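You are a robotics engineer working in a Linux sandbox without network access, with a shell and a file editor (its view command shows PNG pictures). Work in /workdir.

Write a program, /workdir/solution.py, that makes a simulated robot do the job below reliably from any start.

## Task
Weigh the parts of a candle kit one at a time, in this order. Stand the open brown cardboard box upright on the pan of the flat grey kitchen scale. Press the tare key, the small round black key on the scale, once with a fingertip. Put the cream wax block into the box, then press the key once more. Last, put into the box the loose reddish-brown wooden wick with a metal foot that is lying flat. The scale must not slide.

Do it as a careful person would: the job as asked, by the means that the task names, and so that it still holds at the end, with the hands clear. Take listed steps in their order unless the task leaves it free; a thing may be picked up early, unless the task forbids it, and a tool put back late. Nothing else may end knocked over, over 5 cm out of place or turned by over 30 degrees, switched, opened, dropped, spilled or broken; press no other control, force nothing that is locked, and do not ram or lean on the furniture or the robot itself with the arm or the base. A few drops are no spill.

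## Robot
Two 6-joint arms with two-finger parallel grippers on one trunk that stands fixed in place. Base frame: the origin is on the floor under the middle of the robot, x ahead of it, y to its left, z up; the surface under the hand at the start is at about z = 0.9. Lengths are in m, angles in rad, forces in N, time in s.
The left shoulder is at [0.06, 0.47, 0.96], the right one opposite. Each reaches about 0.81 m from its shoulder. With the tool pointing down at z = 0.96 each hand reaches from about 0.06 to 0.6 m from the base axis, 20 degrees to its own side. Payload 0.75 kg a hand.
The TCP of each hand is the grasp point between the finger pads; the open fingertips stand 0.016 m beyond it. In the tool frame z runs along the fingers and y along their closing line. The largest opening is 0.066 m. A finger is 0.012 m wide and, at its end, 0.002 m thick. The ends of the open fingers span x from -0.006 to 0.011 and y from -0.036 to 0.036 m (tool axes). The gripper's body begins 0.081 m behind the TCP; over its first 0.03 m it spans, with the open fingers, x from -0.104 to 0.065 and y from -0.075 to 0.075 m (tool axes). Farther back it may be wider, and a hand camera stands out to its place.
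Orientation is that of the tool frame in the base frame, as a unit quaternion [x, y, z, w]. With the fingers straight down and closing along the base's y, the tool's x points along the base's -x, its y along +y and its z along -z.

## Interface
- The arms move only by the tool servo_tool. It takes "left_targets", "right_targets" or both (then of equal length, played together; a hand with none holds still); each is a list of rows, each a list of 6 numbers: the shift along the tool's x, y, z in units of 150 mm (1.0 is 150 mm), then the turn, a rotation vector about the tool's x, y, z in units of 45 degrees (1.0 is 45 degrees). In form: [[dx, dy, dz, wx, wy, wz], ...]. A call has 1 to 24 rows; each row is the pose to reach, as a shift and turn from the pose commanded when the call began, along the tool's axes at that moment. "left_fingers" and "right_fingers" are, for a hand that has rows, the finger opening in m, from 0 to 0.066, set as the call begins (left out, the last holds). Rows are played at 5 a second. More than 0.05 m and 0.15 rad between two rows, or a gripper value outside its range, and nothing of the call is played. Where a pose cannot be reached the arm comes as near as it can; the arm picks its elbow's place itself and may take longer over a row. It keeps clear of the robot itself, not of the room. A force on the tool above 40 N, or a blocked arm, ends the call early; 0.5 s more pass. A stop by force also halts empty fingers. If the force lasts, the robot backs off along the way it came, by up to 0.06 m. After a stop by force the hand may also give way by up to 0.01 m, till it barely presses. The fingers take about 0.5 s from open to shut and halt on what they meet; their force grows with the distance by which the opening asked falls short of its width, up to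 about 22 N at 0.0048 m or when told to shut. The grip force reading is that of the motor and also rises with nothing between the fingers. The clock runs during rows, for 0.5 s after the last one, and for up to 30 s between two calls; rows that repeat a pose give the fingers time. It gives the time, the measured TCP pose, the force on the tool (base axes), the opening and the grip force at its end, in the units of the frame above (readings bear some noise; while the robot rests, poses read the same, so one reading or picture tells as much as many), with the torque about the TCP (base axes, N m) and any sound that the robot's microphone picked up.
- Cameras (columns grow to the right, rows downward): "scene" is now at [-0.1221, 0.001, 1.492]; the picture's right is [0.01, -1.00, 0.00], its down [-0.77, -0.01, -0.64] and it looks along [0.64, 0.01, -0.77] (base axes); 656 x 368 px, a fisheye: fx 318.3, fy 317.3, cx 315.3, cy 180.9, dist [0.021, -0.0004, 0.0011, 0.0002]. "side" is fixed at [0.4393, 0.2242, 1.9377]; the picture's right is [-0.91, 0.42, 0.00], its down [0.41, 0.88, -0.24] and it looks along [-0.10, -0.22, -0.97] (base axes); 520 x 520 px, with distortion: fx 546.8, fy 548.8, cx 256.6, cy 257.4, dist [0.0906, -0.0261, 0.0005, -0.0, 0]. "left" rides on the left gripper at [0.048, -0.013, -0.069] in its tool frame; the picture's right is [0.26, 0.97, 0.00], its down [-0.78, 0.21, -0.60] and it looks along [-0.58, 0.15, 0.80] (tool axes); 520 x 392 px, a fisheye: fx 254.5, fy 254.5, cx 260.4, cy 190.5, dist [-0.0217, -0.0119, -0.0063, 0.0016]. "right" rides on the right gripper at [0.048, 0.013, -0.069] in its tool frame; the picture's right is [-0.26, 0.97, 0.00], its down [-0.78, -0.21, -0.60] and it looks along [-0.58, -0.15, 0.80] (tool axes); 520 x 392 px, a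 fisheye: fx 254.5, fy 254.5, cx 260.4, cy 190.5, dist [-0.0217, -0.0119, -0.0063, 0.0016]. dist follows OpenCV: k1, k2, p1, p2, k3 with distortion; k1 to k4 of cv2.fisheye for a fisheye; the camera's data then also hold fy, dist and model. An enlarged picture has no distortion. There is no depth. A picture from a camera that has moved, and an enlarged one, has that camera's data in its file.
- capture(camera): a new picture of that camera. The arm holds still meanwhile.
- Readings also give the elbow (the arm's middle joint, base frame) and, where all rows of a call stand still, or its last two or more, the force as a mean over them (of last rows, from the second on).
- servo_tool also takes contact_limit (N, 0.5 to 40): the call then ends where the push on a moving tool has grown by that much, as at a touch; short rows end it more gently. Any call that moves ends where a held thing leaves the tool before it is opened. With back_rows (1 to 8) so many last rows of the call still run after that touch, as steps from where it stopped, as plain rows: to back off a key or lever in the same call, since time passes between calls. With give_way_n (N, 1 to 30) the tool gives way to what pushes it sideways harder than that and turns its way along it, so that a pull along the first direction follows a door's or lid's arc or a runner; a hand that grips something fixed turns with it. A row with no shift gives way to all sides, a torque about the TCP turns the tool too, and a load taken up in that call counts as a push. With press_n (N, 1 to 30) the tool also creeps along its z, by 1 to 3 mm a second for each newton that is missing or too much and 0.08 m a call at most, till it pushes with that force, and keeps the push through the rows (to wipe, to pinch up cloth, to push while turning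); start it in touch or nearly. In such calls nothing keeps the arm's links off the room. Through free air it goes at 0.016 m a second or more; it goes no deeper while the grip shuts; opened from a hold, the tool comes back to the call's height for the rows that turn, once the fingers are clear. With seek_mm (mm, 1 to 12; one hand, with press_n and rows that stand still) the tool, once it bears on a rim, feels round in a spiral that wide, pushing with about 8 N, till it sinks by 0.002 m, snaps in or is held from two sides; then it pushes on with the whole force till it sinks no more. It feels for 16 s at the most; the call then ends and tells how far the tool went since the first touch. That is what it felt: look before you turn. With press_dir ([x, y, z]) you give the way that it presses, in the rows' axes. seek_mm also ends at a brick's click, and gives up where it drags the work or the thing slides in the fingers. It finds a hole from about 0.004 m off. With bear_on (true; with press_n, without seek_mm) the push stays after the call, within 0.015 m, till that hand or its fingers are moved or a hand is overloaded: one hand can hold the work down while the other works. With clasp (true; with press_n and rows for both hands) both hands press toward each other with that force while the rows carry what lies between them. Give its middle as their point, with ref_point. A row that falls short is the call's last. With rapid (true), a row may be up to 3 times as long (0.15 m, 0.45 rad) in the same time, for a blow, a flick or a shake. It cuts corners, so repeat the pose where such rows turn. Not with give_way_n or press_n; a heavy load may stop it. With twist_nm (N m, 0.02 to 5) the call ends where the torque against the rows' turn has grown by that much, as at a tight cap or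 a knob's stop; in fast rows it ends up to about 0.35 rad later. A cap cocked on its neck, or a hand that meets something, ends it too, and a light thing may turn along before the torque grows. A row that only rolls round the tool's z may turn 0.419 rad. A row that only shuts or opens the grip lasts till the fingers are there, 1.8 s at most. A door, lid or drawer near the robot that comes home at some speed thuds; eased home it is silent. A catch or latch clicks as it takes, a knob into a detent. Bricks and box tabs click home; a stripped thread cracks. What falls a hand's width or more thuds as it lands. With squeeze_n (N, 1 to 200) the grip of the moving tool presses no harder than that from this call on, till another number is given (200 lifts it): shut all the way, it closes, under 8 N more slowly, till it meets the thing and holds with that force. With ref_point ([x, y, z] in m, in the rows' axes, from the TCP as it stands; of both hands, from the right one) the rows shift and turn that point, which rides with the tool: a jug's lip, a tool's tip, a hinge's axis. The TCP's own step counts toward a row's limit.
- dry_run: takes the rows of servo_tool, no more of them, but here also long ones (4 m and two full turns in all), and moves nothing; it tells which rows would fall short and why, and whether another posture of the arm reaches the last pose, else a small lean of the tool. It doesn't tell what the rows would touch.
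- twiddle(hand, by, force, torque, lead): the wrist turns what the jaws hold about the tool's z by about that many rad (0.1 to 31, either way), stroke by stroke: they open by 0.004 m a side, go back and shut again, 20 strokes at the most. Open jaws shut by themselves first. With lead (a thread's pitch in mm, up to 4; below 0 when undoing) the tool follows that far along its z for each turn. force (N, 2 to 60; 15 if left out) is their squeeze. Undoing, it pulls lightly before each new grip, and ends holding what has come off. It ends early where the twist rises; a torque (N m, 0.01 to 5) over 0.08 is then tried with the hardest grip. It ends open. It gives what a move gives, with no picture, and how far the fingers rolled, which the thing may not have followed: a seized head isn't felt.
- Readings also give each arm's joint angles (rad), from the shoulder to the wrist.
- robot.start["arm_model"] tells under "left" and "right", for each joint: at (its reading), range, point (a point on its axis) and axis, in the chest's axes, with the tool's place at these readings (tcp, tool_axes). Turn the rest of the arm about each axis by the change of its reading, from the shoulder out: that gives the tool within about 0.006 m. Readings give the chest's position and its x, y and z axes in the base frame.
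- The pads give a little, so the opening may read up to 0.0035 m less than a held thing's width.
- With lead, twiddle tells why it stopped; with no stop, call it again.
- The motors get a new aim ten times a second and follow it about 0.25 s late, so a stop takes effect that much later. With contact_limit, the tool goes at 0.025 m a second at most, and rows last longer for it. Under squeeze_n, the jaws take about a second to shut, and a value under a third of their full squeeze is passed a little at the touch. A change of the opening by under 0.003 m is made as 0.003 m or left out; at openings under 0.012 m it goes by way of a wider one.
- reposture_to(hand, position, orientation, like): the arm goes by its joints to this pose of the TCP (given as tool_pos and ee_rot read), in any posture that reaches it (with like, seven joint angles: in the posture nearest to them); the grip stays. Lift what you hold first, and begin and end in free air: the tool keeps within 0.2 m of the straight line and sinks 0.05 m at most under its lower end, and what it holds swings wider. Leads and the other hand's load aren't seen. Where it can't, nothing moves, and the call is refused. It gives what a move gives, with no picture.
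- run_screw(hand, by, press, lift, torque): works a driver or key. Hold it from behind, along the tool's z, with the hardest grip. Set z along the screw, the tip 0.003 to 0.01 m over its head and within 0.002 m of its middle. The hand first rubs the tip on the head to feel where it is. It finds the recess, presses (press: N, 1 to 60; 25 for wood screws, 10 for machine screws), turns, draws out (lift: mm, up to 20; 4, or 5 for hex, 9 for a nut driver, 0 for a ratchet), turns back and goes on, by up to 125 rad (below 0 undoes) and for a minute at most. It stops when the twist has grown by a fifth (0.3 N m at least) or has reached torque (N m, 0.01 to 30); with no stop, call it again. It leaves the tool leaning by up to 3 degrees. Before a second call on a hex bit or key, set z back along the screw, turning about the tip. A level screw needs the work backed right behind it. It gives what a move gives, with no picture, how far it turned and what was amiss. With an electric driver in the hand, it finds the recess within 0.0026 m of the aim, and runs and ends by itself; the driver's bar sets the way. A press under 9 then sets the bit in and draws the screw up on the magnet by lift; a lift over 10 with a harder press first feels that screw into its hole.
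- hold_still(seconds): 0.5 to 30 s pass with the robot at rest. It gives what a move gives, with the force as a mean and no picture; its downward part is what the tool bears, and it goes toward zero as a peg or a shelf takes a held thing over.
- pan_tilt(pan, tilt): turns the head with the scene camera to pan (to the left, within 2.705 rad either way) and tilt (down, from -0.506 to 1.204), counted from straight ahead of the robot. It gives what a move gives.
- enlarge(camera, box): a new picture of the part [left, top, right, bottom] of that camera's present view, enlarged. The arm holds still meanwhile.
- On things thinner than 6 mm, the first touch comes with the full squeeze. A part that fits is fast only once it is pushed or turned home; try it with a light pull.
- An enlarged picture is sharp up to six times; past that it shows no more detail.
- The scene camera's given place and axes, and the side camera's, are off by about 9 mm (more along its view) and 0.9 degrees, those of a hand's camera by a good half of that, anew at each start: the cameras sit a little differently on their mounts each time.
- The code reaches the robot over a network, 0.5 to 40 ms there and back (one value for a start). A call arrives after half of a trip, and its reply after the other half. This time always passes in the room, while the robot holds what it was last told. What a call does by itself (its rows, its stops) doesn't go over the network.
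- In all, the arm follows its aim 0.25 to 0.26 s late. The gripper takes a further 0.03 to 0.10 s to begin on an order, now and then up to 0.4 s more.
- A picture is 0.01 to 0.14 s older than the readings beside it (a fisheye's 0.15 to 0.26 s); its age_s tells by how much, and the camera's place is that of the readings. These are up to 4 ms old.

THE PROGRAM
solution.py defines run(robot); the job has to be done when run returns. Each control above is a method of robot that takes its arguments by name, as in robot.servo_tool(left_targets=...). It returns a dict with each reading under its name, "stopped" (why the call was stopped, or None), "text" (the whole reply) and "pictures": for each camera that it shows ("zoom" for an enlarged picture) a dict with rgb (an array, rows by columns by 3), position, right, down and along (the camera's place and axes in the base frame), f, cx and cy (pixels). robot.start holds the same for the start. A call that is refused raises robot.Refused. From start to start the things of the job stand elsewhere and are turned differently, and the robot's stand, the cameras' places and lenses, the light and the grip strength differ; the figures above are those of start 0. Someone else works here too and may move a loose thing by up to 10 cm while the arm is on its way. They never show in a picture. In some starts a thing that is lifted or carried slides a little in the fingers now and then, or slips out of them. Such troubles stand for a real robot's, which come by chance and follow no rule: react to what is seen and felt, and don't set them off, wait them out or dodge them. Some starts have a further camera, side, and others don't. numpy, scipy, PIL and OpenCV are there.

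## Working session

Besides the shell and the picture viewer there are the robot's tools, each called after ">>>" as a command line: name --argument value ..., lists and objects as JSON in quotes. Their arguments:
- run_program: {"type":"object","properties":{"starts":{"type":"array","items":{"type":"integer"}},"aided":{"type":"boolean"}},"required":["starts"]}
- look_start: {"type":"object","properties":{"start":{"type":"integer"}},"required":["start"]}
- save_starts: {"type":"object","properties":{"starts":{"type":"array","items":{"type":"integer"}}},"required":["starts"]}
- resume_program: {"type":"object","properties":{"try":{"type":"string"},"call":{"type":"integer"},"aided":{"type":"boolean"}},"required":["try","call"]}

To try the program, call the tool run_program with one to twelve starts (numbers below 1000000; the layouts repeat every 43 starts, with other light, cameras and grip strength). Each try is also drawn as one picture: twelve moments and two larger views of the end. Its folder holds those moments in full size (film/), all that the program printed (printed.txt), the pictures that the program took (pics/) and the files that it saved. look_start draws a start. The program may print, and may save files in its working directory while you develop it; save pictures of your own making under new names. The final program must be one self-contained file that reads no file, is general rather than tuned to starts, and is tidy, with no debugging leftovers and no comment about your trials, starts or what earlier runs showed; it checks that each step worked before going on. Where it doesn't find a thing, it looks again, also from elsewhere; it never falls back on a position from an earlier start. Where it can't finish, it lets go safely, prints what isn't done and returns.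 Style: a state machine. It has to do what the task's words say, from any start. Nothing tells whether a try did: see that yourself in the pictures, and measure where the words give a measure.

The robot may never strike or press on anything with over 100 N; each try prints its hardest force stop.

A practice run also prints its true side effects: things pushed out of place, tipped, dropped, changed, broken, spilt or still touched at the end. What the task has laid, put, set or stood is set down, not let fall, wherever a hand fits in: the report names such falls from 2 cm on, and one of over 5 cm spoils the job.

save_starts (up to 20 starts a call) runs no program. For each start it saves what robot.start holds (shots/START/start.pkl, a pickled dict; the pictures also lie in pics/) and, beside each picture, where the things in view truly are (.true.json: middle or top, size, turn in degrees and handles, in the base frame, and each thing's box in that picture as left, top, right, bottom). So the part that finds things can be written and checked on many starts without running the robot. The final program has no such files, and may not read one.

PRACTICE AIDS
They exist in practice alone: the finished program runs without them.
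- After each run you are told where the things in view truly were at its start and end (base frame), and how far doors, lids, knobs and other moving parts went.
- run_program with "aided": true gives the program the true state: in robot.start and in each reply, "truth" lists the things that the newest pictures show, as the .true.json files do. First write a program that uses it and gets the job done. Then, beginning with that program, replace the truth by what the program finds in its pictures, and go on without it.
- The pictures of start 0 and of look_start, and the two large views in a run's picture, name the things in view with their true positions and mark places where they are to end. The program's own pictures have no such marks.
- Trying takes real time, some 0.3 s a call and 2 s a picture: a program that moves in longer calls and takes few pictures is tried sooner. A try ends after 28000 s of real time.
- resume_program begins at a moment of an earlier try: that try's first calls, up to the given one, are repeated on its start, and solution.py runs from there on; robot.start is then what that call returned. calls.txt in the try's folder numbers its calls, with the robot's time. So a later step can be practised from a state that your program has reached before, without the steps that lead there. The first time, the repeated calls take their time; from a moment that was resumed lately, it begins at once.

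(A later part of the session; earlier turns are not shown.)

```bash
cd /workdir; cat dev/p6_eyes.py dev/debug.py; cat build.sh; cat tmp/sm.py
```

```text
# ---------------------------------------------------------------- looking

class Eyes:
    """Takes pictures and keeps the map in step with them."""
    LEVEL, ASKEW = sigmas([5, 5, 0.3], [0.3, 0.3, 4]), sigmas([11, 11, 8], [7, 7, 6])
    SHOVES = sigmas([3, 3, 0], [0, 0, 2]), sigmas([10, 10, 0], [0, 0, 5])
    SLIDES = sigmas([3, 1, 3], [3, 5, 3]), sigmas([8, 1, 8], [4, 15, 6])
    STRAY = sigmas(5, 1.5)

    def __init__(self, robot, world):
        self.robot, self.map = robot, world
        robot.pan_tilt(pan=-0.08, tilt=0.72)
        self.overview = self.capture("scene")
        self.guides = set()     # the resting things that a hand has made out in its latest look

    def capture(self, camera):
        return View(self.robot.capture(camera=camera)["pictures"][camera], camera)

    def enlarge(self, whole, points, margin=12):
        """An enlarged picture of the part of a camera's view that shows the points."""
        pixels = self.map.pixels(whole, points)
        low, high = pixels.min(0), pixels.max(0)
        half = np.maximum((high - low) / 2 + margin, 45)
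        middle = np.clip((low + high) / 2, 20, whole.size - 20)
        box = np.r_[np.maximum(middle - half, 0), np.minimum(middle + half, whole.size)].astype(int).tolist()
        return View(self.robot.enlarge(camera=whole.camera, box=box)["pictures"]["zoom"], whole.camera)

    def close_up(self, name):
        return self.enlarge(self.overview, apply(self.map.pose(name), self.map.shapes[name].points))

    def bench_view(self, middle=(0.53, -0.1), size=(0.5, 1.0)):
        return self.enlarge(self.overview, corners([*size, 0], [*middle, TABLE]), 0)

    def find(self, name, view, deviations=LEVEL):
        """Enters a thing on the map where it best fits a picture (if it was known: near there). Returns whether it fits."""
        things = candidates(self.map, view, name)
        if name in self.map.things():
            things = [thing for thing in things if norm((thing.pose - self.map.pose(name))[:3, 3]) < 0.16]
        best, quality = None, 0.6 if view.camera == "scene" else 0.45
        for thing in things[:6]:
            trial = self.map.copy()
            trial.place(name, thing, deviations)
            close = self.enlarge(self.overview, apply(thing.pose, thing.shape.points)) if view.camera == "scene" else view
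            share = trial.observe(close, name) - 0.1 * SHAPES[name].index(thing.shape)
            if share > quality:
                best, quality = trial, share
            if quality > 0.8:
                break
        trace("find", name, view.camera, round(quality, 2), best is not None, len(things))  # DEBUG
        if best:
            self.map.adopt(best)
        return best is not None

    def watch(self, name):
        """Whether the head sees a resting thing, at its place or near it."""
        return bool(self.map.observe(self.close_up(name), name)) or self.find(name, self.bench_view())

    def register(self, view, needed=None):
        """Learns where a hand is from the resting things that it sees, with more leeway if a needed one doesn't fit.

        A wrong first fit would spoil all others, so each thing has its turn at being the first."""
        names, best, fits = list(self.map.things()), self.map, {}
        for leeway in (0 * self.STRAY, self.STRAY):
            for first in names:
                trial = self.map.copy()
                trial.age()
                trial.loosen((view.camera, "wander"), leeway)
                shares = {first: trial.observe(view, first)}
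                if shares[first]:
                    shares.update({name: trial.observe(view, name) for name in names if name != first})
                if sum(shares.values()) > sum(fits.values()) + 0.05:
                    best, fits = trial, shares
            if needed is None or fits.get(needed):
                break
        self.map.adopt(best)
        self.guides = {name for name in fits if fits[name]}

    def refit(self, name, views, leeways):
        """Fits a thing to pictures, with more and more leeway for its pose. Returns whether it fits."""
        for leeway in leeways:
            trial = self.map.copy()
            trial.loosen(name, leeway)
            if sum(trial.observe(view, name) for view in views):
                self.map.adopt(trial)
                return True
        return False

    def track(self, arm, name):
        """Looks at a resting thing from the head and from the hand. Returns how far from its old place it is."""
        before = self.map.pose(name)
        seen, view = self.watch(name), self.capture(arm.side)
        self.map.observe(view, "fingers")
        self.register(view, name if seen else None)
        if not seen and name not in self.guides:
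            if not (self.refit(name, [view], self.SHOVES) or self.find(name, view)):
                self.map.forget(name)
                raise Setback(f"the {name} is not where it was")
            self.guides.add(name)
        return norm((self.map.pose(name) - before)[:3, 3])

    def track_held(self, arm, name):
        """Measures how a thing sits in the hand. Returns whether it is seen there."""
        from_head, from_hand = self.close_up(name), self.capture(arm.side)
        self.register(from_hand)
        return self.refit(name, [from_hand, from_head], self.SLIDES)

    def in_box(self, view, name):
        """Whether a picture shows a fair patch of a thing's colour within the box's rim."""
        rim = apply(self.map.pose("box"), frame_points([BOX_SIDE - 0.012] * 2 + [0], [0, 0, BOX_HEIGHT], 0.02))
        hull = cv2.convexHull(self.map.pixels(view, rim).astype(np.int32))
        within = cv2.fillConvexPoly(np.zeros(view.colour.shape[:2], np.uint8), hull, 1)
        patch = cv2.morphologyEx(within & looks_like(name, view.colour), cv2.MORPH_OPEN, np.ones((3, 3)))
        area = patch.sum() * (norm(self.map.in_camera(view, "box")[:3, 3]) / view.focal[0]) ** 2
        trace("  in_box", name, view.camera, round(area * 1e6))  # DEBUG
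        return area > {"wax": 400e-6, "wick": 150e-6}[name]

    def display_zero(self, camera):
        """Whether the scale shows 0, or None where this camera can't read it."""
        whole = self.overview if camera == "scene" else self.capture(camera)
        view = self.enlarge(whole, apply(self.map.pose("scale"), corners([*DISPLAY_SIZE, 0], DISPLAY_MIDDLE)))
        self.map.observe(view, "scale")
        trace("  display", camera, reads_zero(view, self.map.in_camera(view, "scale")))  # DEBUG
        return reads_zero(view, self.map.in_camera(view, "scale"))


# development only
import time as _time, pickle as _pickle
np.set_printoptions(precision=1, suppress=True, linewidth=220)
FIT, _LOG, _S = [], [], dict(n=0, truth={}, line="")
def trace(*a):
    if _S["line"]: _LOG.append(_S["line"]); _S["line"] = ""
    _LOG.append(" ".join(str(x) for x in a)); open("trace.txt", "w").write("\n".join(_LOG) + "\n")
def describe(p):
    t = lambda T: round(math.degrees(math.acos(-T[2, 2])))
    o = f"{p.arm.side} cost {p.cost:.1f}"
    for k in ("take", "put", "press"):
        if hasattr(p, k): o += f" {k} tilt {t(getattr(p, k).pose)}"
    if hasattr(p, "pull"): o += " DRAG"
    if hasattr(p, "look"): o += f" look tilt {t(p.look)}"
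    if hasattr(p, "fall"): o += f" fall {p.fall * 1000:.0f}"
    if getattr(p, "onward", None): o += " RELAY"
    return o + " " + " ".join(f"{x:.3f}".rstrip("0") for x in p.parameters)
class spy:
    def __init__(s, robot):
        s.r, s.start, s.Refused = robot, dict(robot.start), robot.Refused
        if "left" not in (s.start.get("pictures") or {}) or "right" not in s.start["pictures"]:
            s.start.update(robot.hold_still(seconds=0.5))
            s.start["pictures"] = {h: robot.capture(camera=h)["pictures"][h] for h in ("left", "right")}
    def __getattr__(s, k):
        def f(**a):
            r = getattr(s.r, k)(**a); _S["n"] += 1
            if r.get("pictures"):
                _S["truth"] = {t["name"]: t for t in r.get("truth") or []}
                for n, t in _S["truth"].items():
                    if "centre" in t and "tare" not in n and sum(u["name"] == n for u in r["truth"]) == 1 and n not in ("mixing cup", "stirring stick"):
                        old = _S.setdefault("pos", {}).setdefault(n, t["centre"])
                        if 0.0007 < norm(np.subtract(old, t["centre"])) and n not in _S.get("held", ()):
                            trace("  MOVED", _S["n"], n, np.subtract(t["centre"], old) * 1000, "tilt", t.get("tilt"))
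                            _S["pos"][n] = t["centre"]
            extra = [l for l in r["text"].split("\n") if not l.startswith(("left", "right", "time", "chest", "head", "stops so", "stopped in"))] if k == "servo_tool" else []
            if extra or r["stopped"]: trace("  !!", _S["n"], (r["stopped"] or "")[:110], extra)
            if k == "servo_tool":
                _S.setdefault("moves", []).append((a, {q: v for q, v in r.items() if q not in ("pictures", "truth", "text")}))
                _pickle.dump(({q: v for q, v in s.start.items() if q != "pictures"}, _S["moves"]), open("moves.pkl", "wb"))
            return r
        return f
_observe, _NAMES = Map.observe, dict(box="open gift box", scale="kitchen scale", wax="wax block", wick="spare wooden wick")
def _traced(self, view, name):
    if _S.get("quiet"): return _observe(self, view, name)
    before = {k: (v.copy() if k != "shapes" else {n: SHAPES[n].index(x) for n, x in v.items()}) for k, v in self.__dict__.items() if k != "arms"}
    FIT[:] = []; share = _observe(self, view, name)
    _REC.append(dict(n=_S["n"], view=view.number, camera=view.camera, name=name, map=before, share=share, fit=list(FIT), truth=_S["truth"],
                     arms={s: (a.angles, a.opening, a.camera) for s, a in self.arms.items()}))
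    if FIT or share:
        if _S.get("view") is not view:
            if _S["line"]: trace("");  _LOG.pop()
            _S["view"] = view; _S["line"] = f"    #{_S['n']} {view.camera}:"
        o = f" {name} {share:.2f}"
        if name != "fingers" and (not share or FIT[1] > 12): o += f" {FIT}".replace(" ", "")
        t = _S["truth"].get(_NAMES.get(name))
        if t and share:
            T = self.pose(name); c = apply(T, [0, 0, dict(box=.045, scale=.009).get(name, 0)])
            o += " e" + str(np.round((c - t["centre"]) * 1000).astype(int).tolist()).replace(" ", "")
            if self.holders[name]: o += f" tilt {math.degrees(math.acos(min(1, T[2, 2]))):.0f}/{t['tilt']}"
        _S["line"] += o + " |"
    return share
Map.observe = _traced
_register = Eyes.register
def _traced_register(self, view, needed=None):
    m = self.map
    before = {k: (v.copy() if k != "shapes" else {n: SHAPES[n].index(x) for n, x in v.items()}) for k, v in m.__dict__.items() if k != "arms"}
    p = m.camera(view)
    _S["quiet"] = True
    try: _register(self, view, needed)
    finally: _S["quiet"] = False
    _REC.append(dict(n=_S["n"], view=view.number, camera=view.camera, name="register", map=before, share=0, fit=[], truth=_S["truth"],
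                     arms={s: (a.angles, a.opening, a.camera) for s, a in m.arms.items()}))
    trace(f"    #{_S['n']} {view.camera}:", " ".join(f"{n} 1.00 |" for n in sorted(self.guides)), "shift", round(norm((m.camera(view) - p) @ [0, 0, 0.12, 1]) * 1000))
Eyes.register = _traced_register
_REC, _VIEWS, _view_init = [], [], View.__init__
def _recorded(self, picture, camera):
    _view_init(self, picture, camera); self.number = len(_VIEWS)
    _VIEWS.append(dict(picture, n=_S["n"], rgb=cv2.imencode(".png", np.asarray(picture["rgb"]))[1]))
View.__init__ = _recorded
_run = run
def run(robot):
    try: _run(robot)
    finally:
        trace("END"); _pickle.dump((_REC, _VIEWS), open("rec.pkl", "wb"))
#!/bin/bash
# ./build.sh -> dev build (with trace.txt) ; ./build.sh final -> clean solution.py
cd /workdir
if [ "$1" = final ]; then cat dev/p[1-9]_*.py | grep -v '# DEBUG' > solution.py; else cat dev/p[1-9]_*.py dev/debug.py > solution.py; fi
python3 -m py_compile solution.py && rm -rf __pycache__ && wc -l solution.py
# summary of traces: python3 tmp/sm.py runs/016_*
import sys,re,numpy as np
for run in sys.argv[1:]:
    L=open(run+'/trace.txt').read().split('\n'); out=[]; state=''; miss=[]; held=set(); fails={}
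    for i,l in enumerate(L):
        if l.startswith('=='): state=l[3:]
        if l.startswith('  plan'):
            m=re.match(r'  plan (\w)\w+ cost ([\d.]+)(.*?)(?: -?\d+\.\d*)+$',l); out.append(f"{state[:2]}.{state.split()[-1]}:{m[1]}{m[2]}"+''.join('/'+x for x in re.findall(r'tilt (\d+)',m[3]))+''.join(' f'+x for x in re.findall(r'fall (-?\d+)',m[3]))+(' RELAY' if 'RELAY' in l else ''))
        if l.startswith('SETBACK'): out.append(f'[L{i+1} {state}: {l[8:60]}]')
        if l.startswith('  glide'): miss.append([float(x) for x in re.search(r'miss \[(.*?)\]',l)[1].split()])
        if l.startswith('  !!'): out.append('stop' if 'passed its limit' in l else ('click' if l.endswith("['heard: click']") else f'[L{i+1}{l[4:150]}]'))
        if l.startswith('  display'): out.append('d'+l.split()[1][0]+'='+l.split()[2][0])
        if l.startswith('  held') and 'False' in l: out.append(f'unseen@L{i+1}')
        if l.startswith('  box on pan') and state.startswith(('FINISH','NEXT_STEP key')): held.add(re.search(r'\[(.*?)\]',l)[1].strip())
        if l.startswith('  MOVED'):
            n=' '.join(l.split('[')[0].split()[2:]); short={'open gift box':'box','wax block':'wax','spare wooden wick':'wick'}.get(n,n)
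            if not (short==state.split()[-1] and state.split()[0] in('CARRY','SET_DOWN','CHECK_PLACE')): out.append(f'MOVED@L{i+1} {state} {short} {l[l.index("["):]}'.replace('  ',' '))
        for n in re.findall(r"(box|wax|wick|scale|fingers) 0\.00",l): fails[n]=fails.get(n,0)+1
    m=np.abs(miss) if miss else np.zeros((1,3))
    print(run[5:],' '.join(out)); print('   miss xy90 %.0f z90 %.0f zmax %.0f'%(np.percentile(m[:,:2].max(1),90),np.percentile(m[:,2],90),m[:,2].max()),'pan',sorted(held)[:1],'nofit',fails)
```

```bash
cd /workdir; ./build.sh; grep -n "MOVED\|==\|plan\|SETBACK" runs/020_start99/trace.txt | sed -n 20,70p; sed -n 78,92p runs/020_start99/calls.txt | cut -c1-160
```

```text
1805 solution.py
85:== AIM_AT_KEY key
86:  plan right cost 2.7 press tilt 19 0.976 0.334 -0.155 -0.11 0.186
100:== PRESS_KEY key
113:== NEXT_STEP wax
115:== APPROACH wax
116:  plan right cost 3.9 take tilt 36 put tilt 28 fall 10 1.989 0.002 0.018 0.627 -0.115 0.04 -0.09 -0.013 -0.001 0.002 -0.024 -0.137 0.125 -0.36
120:== GRASP wax
122:  MOVED 85 wax block [37. 83.  0.] tilt 0
128:SETBACK the wax is not where it was 
129:== RECOVER wax
130:== NEXT_STEP wax
131:== SEARCH wax
134:  plan right cost 0.3 look tilt 30 0.028 0.094 1.878 0.266
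149:  plan right cost 0.1 look tilt 25 0.203 0.013 3.105 0.277
154:== NEXT_STEP wax
156:== APPROACH wax
158:  plan right cost 35.4 take tilt 47 put tilt 34 fall 10 0.894 0.008 0.018 -0.754 0.344 0.35 -0.192 -0.001 -0.001 0. 2.814 0.036 -0.377 -0.182
162:== GRASP wax
178:SETBACK the fingers missed the wax 
179:== RECOVER wax
182:== NEXT_STEP wax
183:== SEARCH wax
184:  MOVED 117 open gift box [-2. -1.  0.] tilt 0
185:  MOVED 117 wax block [16. 37.  0.] tilt 0
188:== NEXT_STEP wax
190:== APPROACH wax
192:  plan left cost 55.3 take tilt 60 put tilt 31 fall 16 1.164 0.024 0.018 1. 0.35 -0.097 -0.136 0.022 0.012 0. -1.69 -0.547 -0. -0.285
193:SETBACK there is no safe way to put the wax into the box 
194:== RECOVER wax
195:== NEXT_STEP wax
197:== APPROACH wax
199:  plan left cost 55.3 take tilt 60 put tilt 31 fall 16 1.164 0.024 0.018 1. 0.35 -0.097 -0.136 0.022 0.012 0. -1.69 -0.547 -0. -0.285
200:SETBACK there is no safe way to put the wax into the box 
201:== RECOVER wax
202:== NEXT_STEP wax
204:== APPROACH wax
206:  plan left cost 55.3 take tilt 60 put tilt 31 fall 16 1.164 0.024 0.018 1. 0.35 -0.097 -0.136 0.022 0.012 0. -1.69 -0.547 -0. -0.285
207:SETBACK there is no safe way to put the wax into the box 
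208:== RECOVER wax
209:== NEXT_STEP wax
211:== APPROACH wax
213:  plan left cost 55.3 take tilt 60 put tilt 31 fall 16 1.164 0.024 0.018 1. 0.35 -0.097 -0.136 0.022 0.012 0. -1.69 -0.547 -0. -0.285
214:SETBACK there is no safe way to put the wax into the box 
215:== RECOVER wax
216:== NEXT_STEP wax
218:== APPROACH wax
220:  plan left cost 55.3 take tilt 60 put tilt 31 fall 16 1.164 0.024 0.018 1. 0.35 -0.097 -0.136 0.022 0.012 0. -1.69 -0.547 -0. -0.285
221:SETBACK there is no safe way to put the wax into the box 
222:== RECOVER wax
223:== NEXT_STEP wax
225:== APPROACH wax
78 138.4 s servo_tool
79 138.5 s enlarge
80 151.7 s servo_tool
81 153.4 s servo_tool
82 153.4 s enlarge
83 153.6 s capture
84 157.2 s servo_tool
85 157.3 s enlarge
86 157.4 s enlarge
87 157.5 s capture
88 160.2 s servo_tool
89 165.0 s servo_tool
90 165.1 s enlarge
91 172.3 s servo_tool
92 173.0 s servo_tool
```

```bash
cd /workdir; cat dev/p3_map.py
```

```text
# ---------------------------------------------------------------- the map

def sigmas(position, degrees):
    """Standard deviations of a shift (given in mm) and a turn."""
    return np.r_[np.broadcast_to(position, 3) / 1000, np.radians(np.broadcast_to(degrees, 3))]


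class Map:
    """A Kalman filter over the things' poses and the errors of the cameras and arms, in blocks of six numbers."""
    WANDER = sigmas(1.3, 0.35)

    def __init__(self, arms):
        self.arms = arms
        self.blocks, self.state, self.covariance = {}, np.zeros(0), np.zeros((0, 0))
        self.shapes, self.anchors, self.holders, self.last_angles = {}, {}, {}, {}
        self.reset("scene", sigmas([5, 5, 9], 0.55))
        for side, arm in arms.items():
            self.reset((side, "joints"), np.radians([1.5, 1.5, 1.5, 3.0, 2.0, 3.0]))
            self.reset((side, "base"), sigmas(4, 0.9))
            self.reset((side, "mount"), sigmas([3.5, 3.5, 6.5], 0.4))
            self.reset((side, "wander"), self.WANDER)
            self.last_angles[side] = arm.angles

    def reset(self, name, deviations):
        if name not in self.blocks:
            self.blocks[name] = slice(len(self.state), len(self.state) + 6)
            self.state, self.covariance = np.pad(self.state, (0, 6)), np.pad(self.covariance, (0, 6))
        block = self.blocks[name]
        self.state[block] = self.covariance[block] = self.covariance[:, block] = 0
        self.covariance[block, block] = np.diag(deviations ** 2)

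    def loosen(self, name, deviations):
        self.covariance[self.blocks[name], self.blocks[name]] += np.diag(deviations ** 2)

    def distrust(self, side):
        """Allows for an arm's errors having been learnt wrongly."""
        self.loosen((side, "joints"), np.radians([0.5, 0.5, 0.5, 1.0, 0.7, 1.0]))
        self.loosen((side, "base"), sigmas(3, 0.4))

    def place(self, name, thing, deviations, holder=None):
        """Enters a thing at a pose in the base frame or, with a holder, in the frame of that side's tool."""
        self.shapes[name], self.anchors[name], self.holders[name] = thing.shape, thing.pose, holder
        self.reset(name, deviations)

    def forget(self, name):
        self.anchors.pop(name, None)

    def part(self, name, state=None):
        return (self.state if state is None else state)[..., self.blocks[name]]

    def base_error(self, side, state=None):
        shoulder = self.arms[side].chain.shoulder
        return shift(*shoulder) @ nudge(self.part((side, "base"), state)) @ shift(*-shoulder)

    def tool(self, side, angles=None, state=None):
        """Where a tool truly is at these joint readings."""
        angles = self.arms[side].angles if angles is None else angles
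        return (self.base_error(side, state) @ self.arms[side].chain.forward(angles + self.part((side, "joints"), state))
                @ nudge(self.part((side, "wander"), state)))

    def uncorrected(self, side, poses):
        return inv(self.base_error(side)) @ poses @ inv(nudge(self.part((side, "wander"))))

    def angles_for(self, side, poses):
        """The joint readings at which a tool truly has these poses."""
        return self.arms[side].chain.inverse(self.uncorrected(side, poses)) - self.part((side, "joints"))

    def anchored(self, name, state=None):
        return nudged(self.anchors[name], self.part(name, state))

    def pose(self, name, state=None):
        holder = self.holders[name]
        return self.anchored(name, state) if holder is None else self.tool(holder, None, state) @ self.anchored(name, state)

    def things(self):
        """The things that aren't in a hand."""
        return {name: Thing(self.shapes[name], self.pose(name)) for name in self.anchors if self.holders[name] is None}

    def copy(self):
        twin = Map.__new__(Map)
        twin.__dict__ = {key: value.copy() for key, value in self.__dict__.items()}
        return twin

    def adopt(self, twin):
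        self.__dict__ = twin.__dict__

    def ground(self, name, spot):
        """The height of what a thing would rest on at a spot: the box's floor, the scale or the bench."""
        things = {key: thing.pose for key, thing in self.things().items() if key != name}
        for key, size, top in (("box", BOX_SIDE, BOX_WALL), ("scale", SCALE_SIZE[:2], SCALE_SIZE[2])):
            if key in things and (np.abs(apply(inv(things[key]), [*spot, TABLE])[:2]) < size / 2).all():
                return things[key][2, 3] + top
        return TABLE

    def mount(self, side, state=None):
        return self.arms[side].camera @ nudge(self.part((side, "mount"), state))

    def camera(self, view, state=None):
        if view.camera == "scene":
            return view.nominal @ nudge(self.part("scene", state))
        arm = self.arms[view.camera]
        return self.tool(arm.side, arm.chain.inverse(view.nominal @ inv(arm.camera)), state) @ self.mount(arm.side, state)

    def in_camera(self, view, name, state=None):
        if name == "fingers":
            return inv(self.mount(view.camera, state))
        if self.holders[name] == view.camera:
            return inv(self.mount(view.camera, state)) @ self.anchored(name, state)
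        return inv(self.camera(view, state)) @ self.pose(name, state)

    def pixels(self, view, points):
        return view.pixels(apply(inv(self.camera(view)), points))

    def age(self):
        """Lets each arm's error at its last posture fade with the way that it has gone since."""
        for side, arm in self.arms.items():
            kept = math.exp(-norm((arm.angles - self.last_angles[side]) * [1, 1, 0.7, 0.5, 0.5, 0.3]) / 0.6)
            block = self.blocks[side, "wander"]
            self.state[block] *= kept
            self.covariance[block] *= kept
            self.covariance[:, block] *= kept
            self.loosen((side, "wander"), self.WANDER * math.sqrt(1 - kept ** 2))
            self.last_angles[side] = arm.angles

    def observe(self, view, name):
        """Learns from how a picture shows a thing, or the fingers. Returns the share of its outlines that fits."""
        if name == "fingers":
            return self.fit(view, name, finger_outlines(self.arms[view.camera].opening))
        outlines = self.shapes[name].outlines
        if name == "box" and self.ground(name, self.pose(name)[:2, 3]) > TABLE:
            outlines = [MIRRORED_BOX]
        may_lie_on_black = name in ("wax", "wick") and not self.holders[name]
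        return (may_lie_on_black and self.fit(view, name, outlines, True)) or self.fit(view, name, outlines)

    def fit(self, view, name, outlines, on_black=False):
        """An iterated update of the filter, with edges that are sought ever nearer to where it puts the outlines."""
        self.age()
        self.reset("picture", sigmas(0.4, 0.4))
        millimetre = 0.001 * view.focal[0] / norm(self.in_camera(view, name)[:3, 3])
        self.reset("fringe", np.full(6, 0.3 + 0.2 * millimetre))
        information = inv(self.covariance)
        probes = np.r_[np.zeros((1, len(self.state))), 1e-6 * np.eye(len(self.state))]

        def relative(states):
            return self.in_camera(view, name, states) @ nudge(self.part("picture", states))

        state = self.state.copy()
        box = self.in_camera(view, "box") if "box" in self.anchors else None
        pixels = view.pixels(apply(relative(state + probes), outlines[0].points))
        if not (np.abs(pixels[0] - view.size / 2) < view.size / 2).all(-1).any():
            return 0.0
        slopes = (pixels[1:] - pixels[0]).reshape(len(state), -1) / 1e-6
        doubt = np.clip(3 * np.sqrt(np.median((slopes * (self.covariance @ slopes)).sum(0))), 4, 50)
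        for reach in [round(doubt * 0.6 ** k) for k in range(-1, 7) if doubt * 0.6 ** k > 3] + [3, 3]:
            traced = [outline.trace(view, relative(state), reach, box, on_black) for outline in outlines]
            if sum(len(edges.rays) for edges in traced) < 10:
                return 0.0
            for _ in range(3):
                poses, fringes = relative(state + probes), self.part("fringe", state + probes)
                parts = [edges.misfit(poses) - fringes[:, k, None] for k, edges in enumerate(traced)]
                misfits = np.concatenate(parts, 1)
                slopes = (misfits[1:] - misfits[0]) / 1e-6
                weights = min(1.0, 60 / misfits.shape[1]) / (max(0.7, reach / 4) ** 2 + misfits[0] ** 2)
                normal = information + (slopes * weights) @ slopes.T
                state = state - np.linalg.solve(normal, information @ (state - self.state) + slopes @ (weights * misfits[0]))
        shares = [edges.quality((np.abs(part[0]) < 1.0 + 0.4 * millimetre).sum()) for edges, part in zip(traced, parts)]
        surprise = (state - self.state) @ information @ (state - self.state)
        FIT[:] = [[(int((np.abs(part[0]) < 1.0 + 0.4 * millimetre).sum()), len(e.rays) + e.missing, e.wanted) for e, part in zip(traced, parts)], round(float(surprise)), round(float(np.median(np.abs(misfits[0]))), 2)]  # DEBUG
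        fitting = [outline for outline, share in zip(outlines, shares) if share]
        if len(fitting) < len(outlines):
            return self.fit(view, name, fitting, on_black) * len(fitting) / len(outlines) if fitting else 0.0
        if surprise > 35:
            return 0.0
        covariance = inv(normal)
        self.state, self.covariance = state, (covariance + covariance.T) / 2
        return float(np.mean(shares))


# ---------------------------------------------------------------- finding things

def candidates(world, view, name):
    """Resting things that explain a patch of their colour, the best first."""
    camera = world.camera(view)
    eye = camera[:3, 3]
    directions = turn("z", np.arange(24) * math.pi / 12)[:, :2, 0]
    yaws = turn("z", np.arange(90) * math.pi / 45)

    def cast(rays, height):
        return eye[:2] + rays[..., :2] * (height - eye[2]) / np.minimum(rays[..., 2:], -1e-3)

    found = []
    for contour in view.blobs(SHAPES[name][0].outlines[0].kind, 60):
        rays = view.rays(contour) @ camera[:3, :3].T
        for rank, shape in enumerate(SHAPES[name]):
            outline = shape.outlines[0]
            size = norm(np.ptp(outline.points, axis=0))
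            rise = outline.points[:, 2].mean() + shape.rest[2, 3]
            floor = TABLE if name == "scale" else world.ground(name, cast(rays, TABLE + SCALE_SIZE[2] + rise).mean(0))
            height = floor + rise
            patch = cast(rays, height)
            middle = patch.mean(0)
            if not (0.15 < middle[0] < 0.9 and abs(middle[1]) < 0.8 and 0.4 < norm(np.ptp(patch, axis=0)) / size < 2):
                continue
            extent = (patch @ directions.T).max(0)
            poses = shift(*middle, floor) @ yaws @ shape.rest
            for _ in range(4):
                shadow = cast(apply(poses, outline.points) - eye, height)
                misfit = extent - (shadow @ directions.T).max(1) - outline.rounding
                poses = moved(poses, np.pad(misfit @ directions / 12, ((0, 0), (0, 1))))
            scores = np.abs(misfit).mean(1) / size + 0.015 * rank
            best = scores.argmin()
            if scores[best] < 0.1:
                both_ways = [poses[best], poses[(best + 45) % 90]] if name in ("scale", "wick") else [poses[best]]
                pose = min(both_ways, key=lambda pose: end_brightness(view, inv(camera) @ pose, name))
                found.append((scores[best], Thing(shape, pose)))
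    return [thing for _, thing in sorted(found, key=lambda entry: entry[0])]


def end_brightness(view, pose, name):
    """How bright it is where the dark end of a thing would be: the scale's key, or the wick's foot with its shadow."""
    foot = [frame_points([0.004, width, 0.014], FOOT_MIDDLE - [0.001, 0, 0], 0.003) for width in (0.01, 0.022)]
    points = KEY_TOP + 0.7 * KEY_RING if name == "scale" else np.concatenate(foot)
    colours = view.sample(view.pixels(apply(pose, points)))
    return np.where(looks_like("wick", colours), 0.9, colours.mean(-1)).mean()


def reads_zero(view, scale):
    """Whether a scale (a pose in the camera's frame) shows "0 g", by the four strokes that the display's midline crosses.

    None where there is no centred text to be seen."""
    across, up = np.meshgrid(np.linspace(-0.44, 0.44, 130), [-0.01, 0.02, 0.05])
    spots = DISPLAY_MIDDLE + np.stack([across * DISPLAY_SIZE[0], up * DISPLAY_SIZE[1], 0 * up], -1)
    level = view.sample(view.pixels(apply(scale, spots)))[..., 1].mean(0)
    blank = np.percentile(level, 75)
    ink = level < 0.45 * level.min() + 0.55 * blank
    borders = across[0, np.flatnonzero(np.diff(ink))]
    if level.min() > 0.75 * blank or ink[0] or ink[-1] or len(borders) < 6 or abs(borders[0] + borders[-1]) > 0.1:
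        return None
    return bool(len(borders) == 8 and borders[-1] - borders[0] < 0.58)


class Clutter:
    """How high other things on the bench can be at most: whatever is seen against bare bench is empty space."""
    CELL, ORIGIN, SHAPE, TOP = 0.01, np.array([0.1, -0.85]), (85, 150), 0.24

    def __init__(self, view, camera, things):
        smooth = cv2.GaussianBlur(view.colour, (0, 0), 1.0)
        level, red, yellow = tint(smooth)
        contrast = cv2.morphologyEx(level, cv2.MORPH_GRADIENT, np.ones((3, 3)))
        taken = ((level < 0.55) | (np.hypot(red, yellow) > 0.045) | (contrast > 0.05)).astype(np.uint8)
        for shape, pose in things:
            hull = cv2.convexHull(view.pixels(apply(inv(camera) @ pose, shape.points)).astype(np.int32))
            cv2.fillConvexPoly(taken, hull, 0)
            cv2.polylines(taken, [hull], True, 0, int(0.035 * view.focal[0]))
        taken = cv2.morphologyEx(cv2.morphologyEx(taken, cv2.MORPH_CLOSE, np.ones((13, 13))), cv2.MORPH_OPEN, np.ones((5, 5)))
        cells = np.stack(np.meshgrid(*map(np.arange, self.SHAPE), np.arange(0.0, self.TOP / self.CELL), indexing="ij"), -1)
        pixels = view.pixels(apply(inv(camera), cells * self.CELL + [*self.ORIGIN, TABLE + 0.003]))
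        blocked = map_coordinates(taken, [pixels[..., 1], pixels[..., 0]], order=0, cval=1)
        self.heights = np.cumprod(blocked, -1).sum(-1) * self.CELL
        self.room = cv2.distanceTransform((self.heights == 0).astype(np.uint8), cv2.DIST_L2, 5) * self.CELL
        self.taken = taken  # DEBUG

    def lookup(self, grid, points):
        cells = np.clip(((points[..., :2] - self.ORIGIN) / self.CELL + 0.5).astype(int), 0, np.array(self.SHAPE) - 1)
        return grid[cells[..., 0], cells[..., 1]]

    def depth(self, poses, points):
        """How far points that ride on each pose dip, at most, into space that may be taken."""
        placed = apply(poses, points)
        return over(TABLE + self.lookup(self.heights, placed) - placed[..., 2]).max(-1)
```

```bash
cd /workdir; cat dev/p2_vision.py
```

```text
# ---------------------------------------------------------------- pictures

def tint(colour):
    """Brightness, redness and yellowness of white-balanced colours. Shadows leave the last two alone."""
    level = colour.mean(-1)
    return level, (colour[..., 0] - colour[..., 1]) / (level + 0.02), (colour[..., 1] - colour[..., 2]) / (level + 0.02)


def looks_like(kind, colour):
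    level, red, yellow = tint(colour)
    if kind == "box":
        return (level > 0.1) & (yellow > 0.16) & (red > 0.4 * yellow) & (red < 1.05 * yellow)
    if kind == "wick":
        return (level > 0.1) & (red > 0.19) & (red > 1.1 * yellow) & (red < 2.1 * yellow)
    if kind == "wax":
        return (level > 0.4) & (yellow > 0.06) & (yellow < 0.19) & (np.abs(red - 0.03) < 0.05)
    if kind == "display":
        return (level > 0.3) & (red < -0.055) & (yellow > 0.03)
    return (level < 0.36) & ((red + yellow) * level < 0.045)


class View:
    """A picture, white-balanced on the bench top, with its lens and its camera's nominal pose."""
    ANGLES = np.linspace(0, 1.5, 1501)

    def __init__(self, picture, camera):
        self.camera = camera
        axes = np.column_stack([picture["right"], picture["down"], picture["along"]])
        self.nominal = make_pose(Rotation.from_matrix(axes).as_matrix(), picture["position"])
        self.focal = np.array([picture["f"], picture.get("fy", picture["f"])])
        self.centre = np.array([picture["cx"], picture["cy"]])
        if picture.get("model") == "fisheye":
            stretch = np.polyval(np.r_[np.asarray(picture["dist"])[::-1], 1], self.ANGLES ** 2)
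            self.radius = np.maximum.accumulate(self.ANGLES * stretch)
        else:
            self.radius = np.tan(self.ANGLES)
        rgb = np.asarray(picture["rgb"], np.float32)
        self.size = np.array(rgb.shape[1::-1])
        self.colour = cv2.GaussianBlur(rgb / self.white(rgb), (0, 0), 0.8)

    @staticmethod
    def white(rgb):
        """The colour of the bench top: the bright, nearly neutral pixels."""
        pixels = rgb[::4, ::4].reshape(-1, 3)
        neutral = pixels[(pixels.min(1) > 0.8 * pixels.max(1)) & (pixels.min(1) > 70)]
        if len(neutral) < 200:
            return np.full(3, 230, np.float32)
        level = neutral.mean(1)
        return np.median(neutral[(level >= np.percentile(level, 60)) & (level <= np.percentile(level, 92))], 0)

    def pixels(self, points):
        """Where points in the camera's frame appear."""
        off = np.hypot(points[..., 0], points[..., 1]) + 1e-12
        radius = np.interp(np.arctan2(off, points[..., 2]), self.ANGLES, self.radius)
        return self.centre + self.focal * points[..., :2] * (radius / off)[..., None]

    def rays(self, pixels):
        off = (np.asarray(pixels, float) - self.centre) / self.focal
        radius = norm(off, axis=-1, keepdims=True) + 1e-12
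        angle = np.interp(radius, self.radius, self.ANGLES)
        return np.concatenate([off * np.sin(angle) / radius, np.cos(angle)], -1)

    def sample(self, pixels):
        """The colours at the pixels; black off the picture."""
        where = [pixels[..., 1], pixels[..., 0]]
        return np.stack([map_coordinates(self.colour[..., k], where, order=1) for k in range(3)], -1)

    def blobs(self, kind, least):
        """The contours of the patches of a colour that have at least so many pixels."""
        mask = looks_like(kind, self.colour).astype(np.uint8)
        if kind == "display":
            mask = cv2.morphologyEx(mask, cv2.MORPH_CLOSE, np.ones((3, 3)))
        mask = cv2.morphologyEx(mask, cv2.MORPH_OPEN, np.ones((3, 3)))
        contours = cv2.findContours(mask, cv2.RETR_EXTERNAL, cv2.CHAIN_APPROX_NONE)[0]
        return [contour[:, 0] for contour in contours if cv2.contourArea(contour) >= least]


class Outline:
    """A convex part of one colour: its corners, the radius that rounds them, and corners that aren't its true end."""

    def __init__(self, kind, points, rounding=0.0, open_end=None):
        self.kind, self.points, self.rounding = kind, np.asarray(points), rounding
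        self.open_end = np.zeros(len(self.points), bool) if open_end is None else open_end(self.points)

    def rim(self, view, pose):
        """Samples of the silhouette at a pose in the camera's frame: their edges' ends, pixels and outward normals."""
        points = apply(pose, self.points)
        middle = unit(points.mean(0))
        across = unit(np.cross(middle, [0.3, 1, 0.1]))
        flat = points @ np.column_stack([across, np.cross(middle, across)]) / np.maximum(points @ middle, 1e-3)[:, None]
        hull = cv2.convexHull(flat.astype(np.float32), returnPoints=False)[:, 0]
        ends, shares = [], []
        for a, b in zip(hull, np.roll(hull, -1)):
            if not (self.open_end[a] and self.open_end[b]):
                count = int(np.clip(norm(np.diff(view.pixels(points[[a, b]]), axis=0)) / 4, 1, 40))
                ends += [(a, b) if np.cross(points[a], points[b]) @ middle < 0 else (b, a)] * count
                shares += list((np.arange(count) + 0.5) / count)
        ends, shares = np.array(ends), np.array(shares)[:, None]
        first, second = points[ends[:, 0]], points[ends[:, 1]]
        outward = unit(np.cross(first, second))
        spots = first + shares * (second - first) + self.rounding * outward
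        pixels = view.pixels(spots)
        normals = unit(view.pixels(spots + 1e-4 * unit(second - first)) - pixels)[:, ::-1] * [1, -1]
        normals *= np.sign((normals * (view.pixels(spots + 1e-4 * outward) - pixels)).sum(-1, keepdims=True))
        return ends, spots, pixels, normals

    def trace(self, view, pose, reach, box, on_black):
        """The Edges within so many pixels of the silhouette, where neither the box (a pose, or None) nor the robot hides it.

        Whatever is black is taken for the robot, unless the thing is said to lie on black."""
        ends, spots, pixels, normals = self.rim(view, pose)

        def colours(offsets):
            return view.sample(pixels[:, None] + normals[:, None] * offsets[..., None])

        steps = np.arange(-reach - 4, reach + 5.0)
        inside = looks_like(self.kind, colours(steps))
        windows = np.lib.stride_tricks.sliding_window_view(inside, 9, axis=1)
        scores = windows @ (np.array([1, 1, 1, 1, 0, -1, -1, -1, -1]) / 4) - 0.1 * np.abs(steps[4:-4]) / reach
        offsets = steps[4 + scores.argmax(1)]
        dark = self.kind in ("key", "finger")
        for _ in range(3):
            profile = colours(offsets[:, None] + np.linspace(-3.5, 3.5, 15))
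            inner, outer = profile[:, :2].mean(1), profile[:, -2:].mean(1)
            contrast = inner - outer
            weights = contrast - (0.0 if dark else 0.85) * contrast.mean(-1, keepdims=True)
            cover = ((profile - outer[:, None]) * weights[:, None]).sum(-1) / ((contrast * weights).sum(-1)[:, None] + 1e-9)
            offsets = offsets + 7.5 * (np.clip(cover, -0.2, 1.2).mean(1) - 0.5)
        found = (scores.max(1) > 0.6) & looks_like(self.kind, inner) & (on_black | ~looks_like("black", outer))
        if dark:
            found &= (contrast.mean(-1) < -0.12) & (inner.max(-1) > 0.02)
        beside = colours(np.array([-3.0, 3.0]))
        hidden = looks_like("black", beside)[:, int(dark):].any(1) & (not on_black)
        if self.kind == "box":
            hidden |= looks_like("wax", beside[:, 0])
        elif box is not None:
            behind = behind_walls(inv(box)[:3, 3], apply(inv(box), spots))
            found, hidden = found & ~behind, hidden | behind
        rays = view.rays(pixels + normals * offsets[:, None])
        return Edges(self, view, ends[found], norm(spots[found], axis=-1), rays[found], int((~hidden & ~found).sum()), len(found))


class Edges:
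    """Rays to points on a silhouette, with the corners of the edge that each belongs to."""

    def __init__(self, outline, view, ends, distances, rays, missing, wanted):
        self.outline, self.ends, self.distances, self.rays = outline, ends, distances, rays
        self.missing, self.wanted, self.focal = missing, wanted, view.focal[0]

    def misfit(self, poses):
        """By how many pixels the rays pass outside the silhouette, for a stack of poses in the camera's frame."""
        points = apply(poses, self.outline.points)
        outward = unit(np.cross(points[:, self.ends[:, 0]], points[:, self.ends[:, 1]]))
        return self.focal * ((outward * self.rays).sum(-1) - self.outline.rounding / self.distances)

    def quality(self, agreeing):
        """The share of the silhouette that so many fitting points make; 0 unless they are most of what is in sight."""
        convincing = agreeing >= max(0.62 * (len(self.rays) + self.missing), 0.2 * self.wanted)
        return agreeing / self.wanted if convincing else 0.0


# ---------------------------------------------------------------- shapes

class Shape:
    """One way for a thing to rest, in a frame whose z is up and whose y runs across the place to grip it."""

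    def __init__(self, outlines, points, distance, width=0.0, slope=0.0):
        self.outlines, self.points, self.distance, self.width = outlines, points, distance, width
        self.rest = shift(z=-lowest(turn("y", slope), points)) @ turn("y", slope)


Thing = namedtuple("Thing", "shape pose")
KEY_RING = turn("z", np.arange(16) * math.pi / 8)[:, :3, 0] * KEY_RADIUS


def box_shape():
    size, middle = [BOX_SIDE, BOX_SIDE, BOX_HEIGHT], [0, 0, BOX_HEIGHT / 2]
    return Shape([Outline("box", corners(size, middle))], frame_points(size, middle, 0.02),
                 lambda points: cuboid_distance(points, size, middle), BOX_WALL)


def scale_shape():
    middle = [0, 0, SCALE_SIZE[2] / 2]
    key = np.concatenate([KEY_TOP + 1.02 * KEY_RING - [0, 0, depth] for depth in (0.0005, 0.003)])
    return Shape([Outline("display", corners([*DISPLAY_SIZE, 0.0002], DISPLAY_MIDDLE)), Outline("key", key)],
                 corners(SCALE_SIZE, middle), lambda points: cuboid_distance(points, SCALE_SIZE, middle))


def wax_shape(axes):
    size = WAX_SIZE[axes]
    return Shape([Outline("wax", corners(size - 2 * WAX_ROUNDING), WAX_ROUNDING)], frame_points(size, spacing=0.014),
                 lambda points: cuboid_distance(points, size), size[1])


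def wick_shape(axes):
    strip, foot = np.array([WICK_LENGTH, WICK_WIDTH, WICK_THICKNESS])[axes], FOOT_SIZE[axes]
    wood = Outline("wick", corners(strip - [0.004, 0, 0], [0.002, 0, 0]), open_end=lambda points: points[:, 0] < 0)
    return Shape([wood], np.r_[frame_points(strip, spacing=0.016), corners(foot, FOOT_MIDDLE)],
                 lambda points: np.minimum(cuboid_distance(points, strip), cuboid_distance(points, foot, FOOT_MIDDLE)),
                 strip[1], (foot[2] - strip[2]) / 2 / WICK_LENGTH)


SHAPES = {"scale": [scale_shape()],
          "box": [box_shape()],
          "wax": [wax_shape([0, 1, 2]), wax_shape([0, 2, 1]), wax_shape([1, 2, 0])],
          "wick": [wick_shape([0, 1, 2]), wick_shape([0, 2, 1])]}
PIT = Shape([], SHAPES["box"][0].points, pit_distance)
MIRRORED_BOX = Outline("box", SHAPES["box"][0].outlines[0].points, open_end=lambda points: points[:, 2] < 0.001)


def finger_outlines(opening):
    return [Outline("finger", finger_corners(opening, side, FINGER_SECTIONS[:2, 0]),
                    open_end=lambda points: points[:, 2] < 0) for side in (-1, 1)]
```

>>> resume_program --try "runs/020_start99" --call 87 --aided true

```text
start 99: the program ran to its end; ended at 1089 s after 445 calls; force stops 0; side effects: none; picture: runs/021_start99/film.png
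truly, at the start (base frame, m): open gift box middle [0.471, 0.246, 0.945], turned -92.0 degrees; kitchen scale pan top [0.461, -0.028, 0.918], turned -6.0 degrees; kitchen scale tare button middle [0.506, -0.137, 0.919], slid to -0.0 (shut 0.0, open 0.002); wax block middle [0.611, -0.173, 0.914], turned 143.0 degrees; spare wooden wick middle [0.444, -0.2, 0.904], turned -90.0 degrees; kitchen scale middle [0.459, -0.046, 0.909], turned -6.0 degrees; wick drawer middle [0.453, 0.12, 0.775], slid to 0.0 (shut 0.0, open 0.36)
truly, at the end (base frame, m): open gift box middle [0.456, -0.238, 0.949], turned 176.0 degrees; kitchen scale pan top [0.462, -0.027, 0.918], turned -6.0 degrees; kitchen scale tare button middle [0.506, -0.136, 0.919], slid to -0.0 (shut 0.0, open 0.002); wax block middle [0.648, -0.09, 0.914], turned 135.0 degrees; spare wooden wick middle [0.444, -0.194, 0.904], turned -90.0 degrees; kitchen scale middle [0.46, -0.045, 0.909], turned -6.0 degrees; thank-you card middle [0.555, -0.475, 0.9], turned -96.0 degrees; ink pad middle [0.55, -0.345, 0.907], turned -90.0 degrees
truly, parts that move: kitchen scale tare button slides from 0 (shut) to 2 (open) mm: -0 at the start, -0 to 2 on the way, -0 at the end; wick drawer slides from 0 (shut) to 360 (open) mm: 0 at the start, 0 to 0 on the way, 0 at the end; wax tap turns from 0 (shut) to 90 (open) degrees: 0 at the start, 0 to 0 on the way, 0 at the end; melter heat dial turns from 0 (shut) to 180 (open) degrees: 0 at the start, 0 to 0 on the way, 0 at the end; melter switch turns from 0 (shut) to 50 (open) degrees: -0 at the start, -0 to -0 on the way, -0 at the end; ink pad lid turns from 0 (shut) to 180 (open) degrees: 180 at the start, 180 to 180 on the way, 180 at the end; small spray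 bottle trigger turns from 0 (shut) to 20 (open) degrees: -0 at the start, -0 to -0 on the way, -0 at the end; mould drawer slides from 0 (shut) to 360 (open) mm: 0 at the start, 0 to 0 on the way, 0 at the end
Setback in SEARCH: the scale is nowhere to be seen
Setback in APPROACH: the right hand's camera does not make out the box
Done: stand the box on the pan
Setback in PRESS_KEY: the key did not answer
Setback in PRESS_KEY: the key did not answer
Setback in AIM_AT_KEY: the right hand's camera does not make out the box
Done: stand the box on the pan
Setback in PRESS_KEY: the key did not answer
Setback in PRESS_KEY: the key did not answer
Setback in PRESS_KEY: the key did not answer
Done: stand the box on the pan
Setback in PRESS_KEY: the key did not answer
Setback in PRESS_KEY: the key did not answer
Done: stand the box on the pan
Not done: tare the box
Not done: put the wax into the box
Not done: tare the wax
Not done: put the wick into the box
```

```bash
cd /workdir; head -70 runs/021_start99/trace.txt | cut -c1-220
```

```text
== SURVEY box
    #5 scene: scale 0.31 e[-7,0,0] |
    #6 scene: scale 0.43[[(65,76,76)],21,0.17] e[399,-65,0] |
find scale scene 0.6 False 2
    #7 scene: box 0.74 e[4,-2,-18] |
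find box scene 0.74 True 1
find wax scene 0.6 False 0
    #8 scene: wick 0.93 e[-14,4,0] |
find wick scene 0.93 True 2
== NEXT_STEP box
== SEARCH box
    #10 scene: scale 0.34 e[-11,2,0] |
    #11 scene: scale 0.42[[(66,79,79)],14,0.2] e[388,-43,0] |
find scale scene 0.6 False 2
    #13 scene: scale 0.33 e[-11,2,0] |
    #14 scene: scale 0.00[[(10,53,54),(0,18,18)],1,1.53] |
    #15 scene: scale 0.42[[(66,79,79)],14,0.18] e[388,-43,0] |
find scale scene 0.6 False 3
    #17 scene: scale 0.34 e[-11,2,0] |
    #18 scene: scale 0.42[[(66,79,79)],14,0.19] e[387,-43,0] |
find scale scene 0.6 False 2
    #20 scene: scale 0.00[[(13,46,46),(7,12,18)],6,0.93] |
find scale scene 0.6 False 1
find scale scene 0.6 False 0
  plan right cost 0.0 look tilt 25 0.102 0.013 3.153 0.277
    #23 right: box 1.00 | wick 1.00 | shift 15
    #23 right: scale 0.41 e[-9,-175,0] |
find scale right 0.45 False 1
  plan left cost 0.3 look tilt 31 -0.026 0.107 1.3 0.265
    #27 left: box 1.00 | wick 1.00 | shift 17
    #27 left: scale 0.00[[(12,22,22),(0,0,18)],6,0.63] |
find scale left 0.45 False 1
  plan left cost 0.1 look tilt 25 -0.101 0.013 0.042 0.277
    #29 left:  shift 0
find scale left 0.45 False 0
  plan right cost 0.0 look tilt 25 0.066 0.008 3.589 0.278
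    #32 right:  shift 0
find scale right 0.45 False 0
SETBACK the scale is nowhere to be seen 
== RECOVER box
== NEXT_STEP box
== SEARCH box
    #36 scene: scale 0.31 e[-9,-1,0] |
    #37 scene: scale 0.42[[(67,79,79)],13,0.18] e[391,-46,0] |
find scale scene 0.6 False 2
    #39 scene: scale 0.31 e[-9,-1,0] |
    #40 scene: scale 0.42[[(67,79,79)],13,0.16] e[391,-47,0] |
find scale scene 0.6 False 2
    #42 scene: scale 0.34 e[-9,-1,0] |
    #43 scene: scale 0.42[[(66,79,79)],13,0.18] e[391,-46,0] |
find scale scene 0.6 False 2
find scale scene 0.6 False 0
find scale scene 0.6 False 0
  plan right cost 0.1 look tilt 25 -0.102 0.017 -0.041 0.276
    #48 right: box 1.00 | wick 1.00 | shift 9
    #48 right: scale 0.34 e[4,-6,0] |
find scale right 0.45 False 1
  plan right cost 0.4 look tilt 31 0.026 0.111 1.814 0.264
    #51 right: box 1.00 | wick 1.00 | shift 7
    #51 right: scale 0.47 e[-8,-173,0] |
find scale right 0.47 True 1
== NEXT_STEP box
  box on pan [   7.9 -199.9] 18.275234640796697
== APPROACH box
  plan right cost 0.3 take tilt 12 put tilt 13 4.48 0.002 0.026 -0.23 0. 0. -0.471 0. -0. 0. 0.006 0. 0. -0.001
    #55 scene: box 0.69 e[8,-4,-18] |
    #56 right: fingers 0.93 |
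    #56 right: box 1.00 | scale 1.00 | shift 2
== GRASP box
  refined right cost 0.3 take tilt 13 put tilt 14 4.178 0.003 0.026 -0.245 0. 0. -0.503 -0. 0. 0. 0.183 0. -0. 0.002
```

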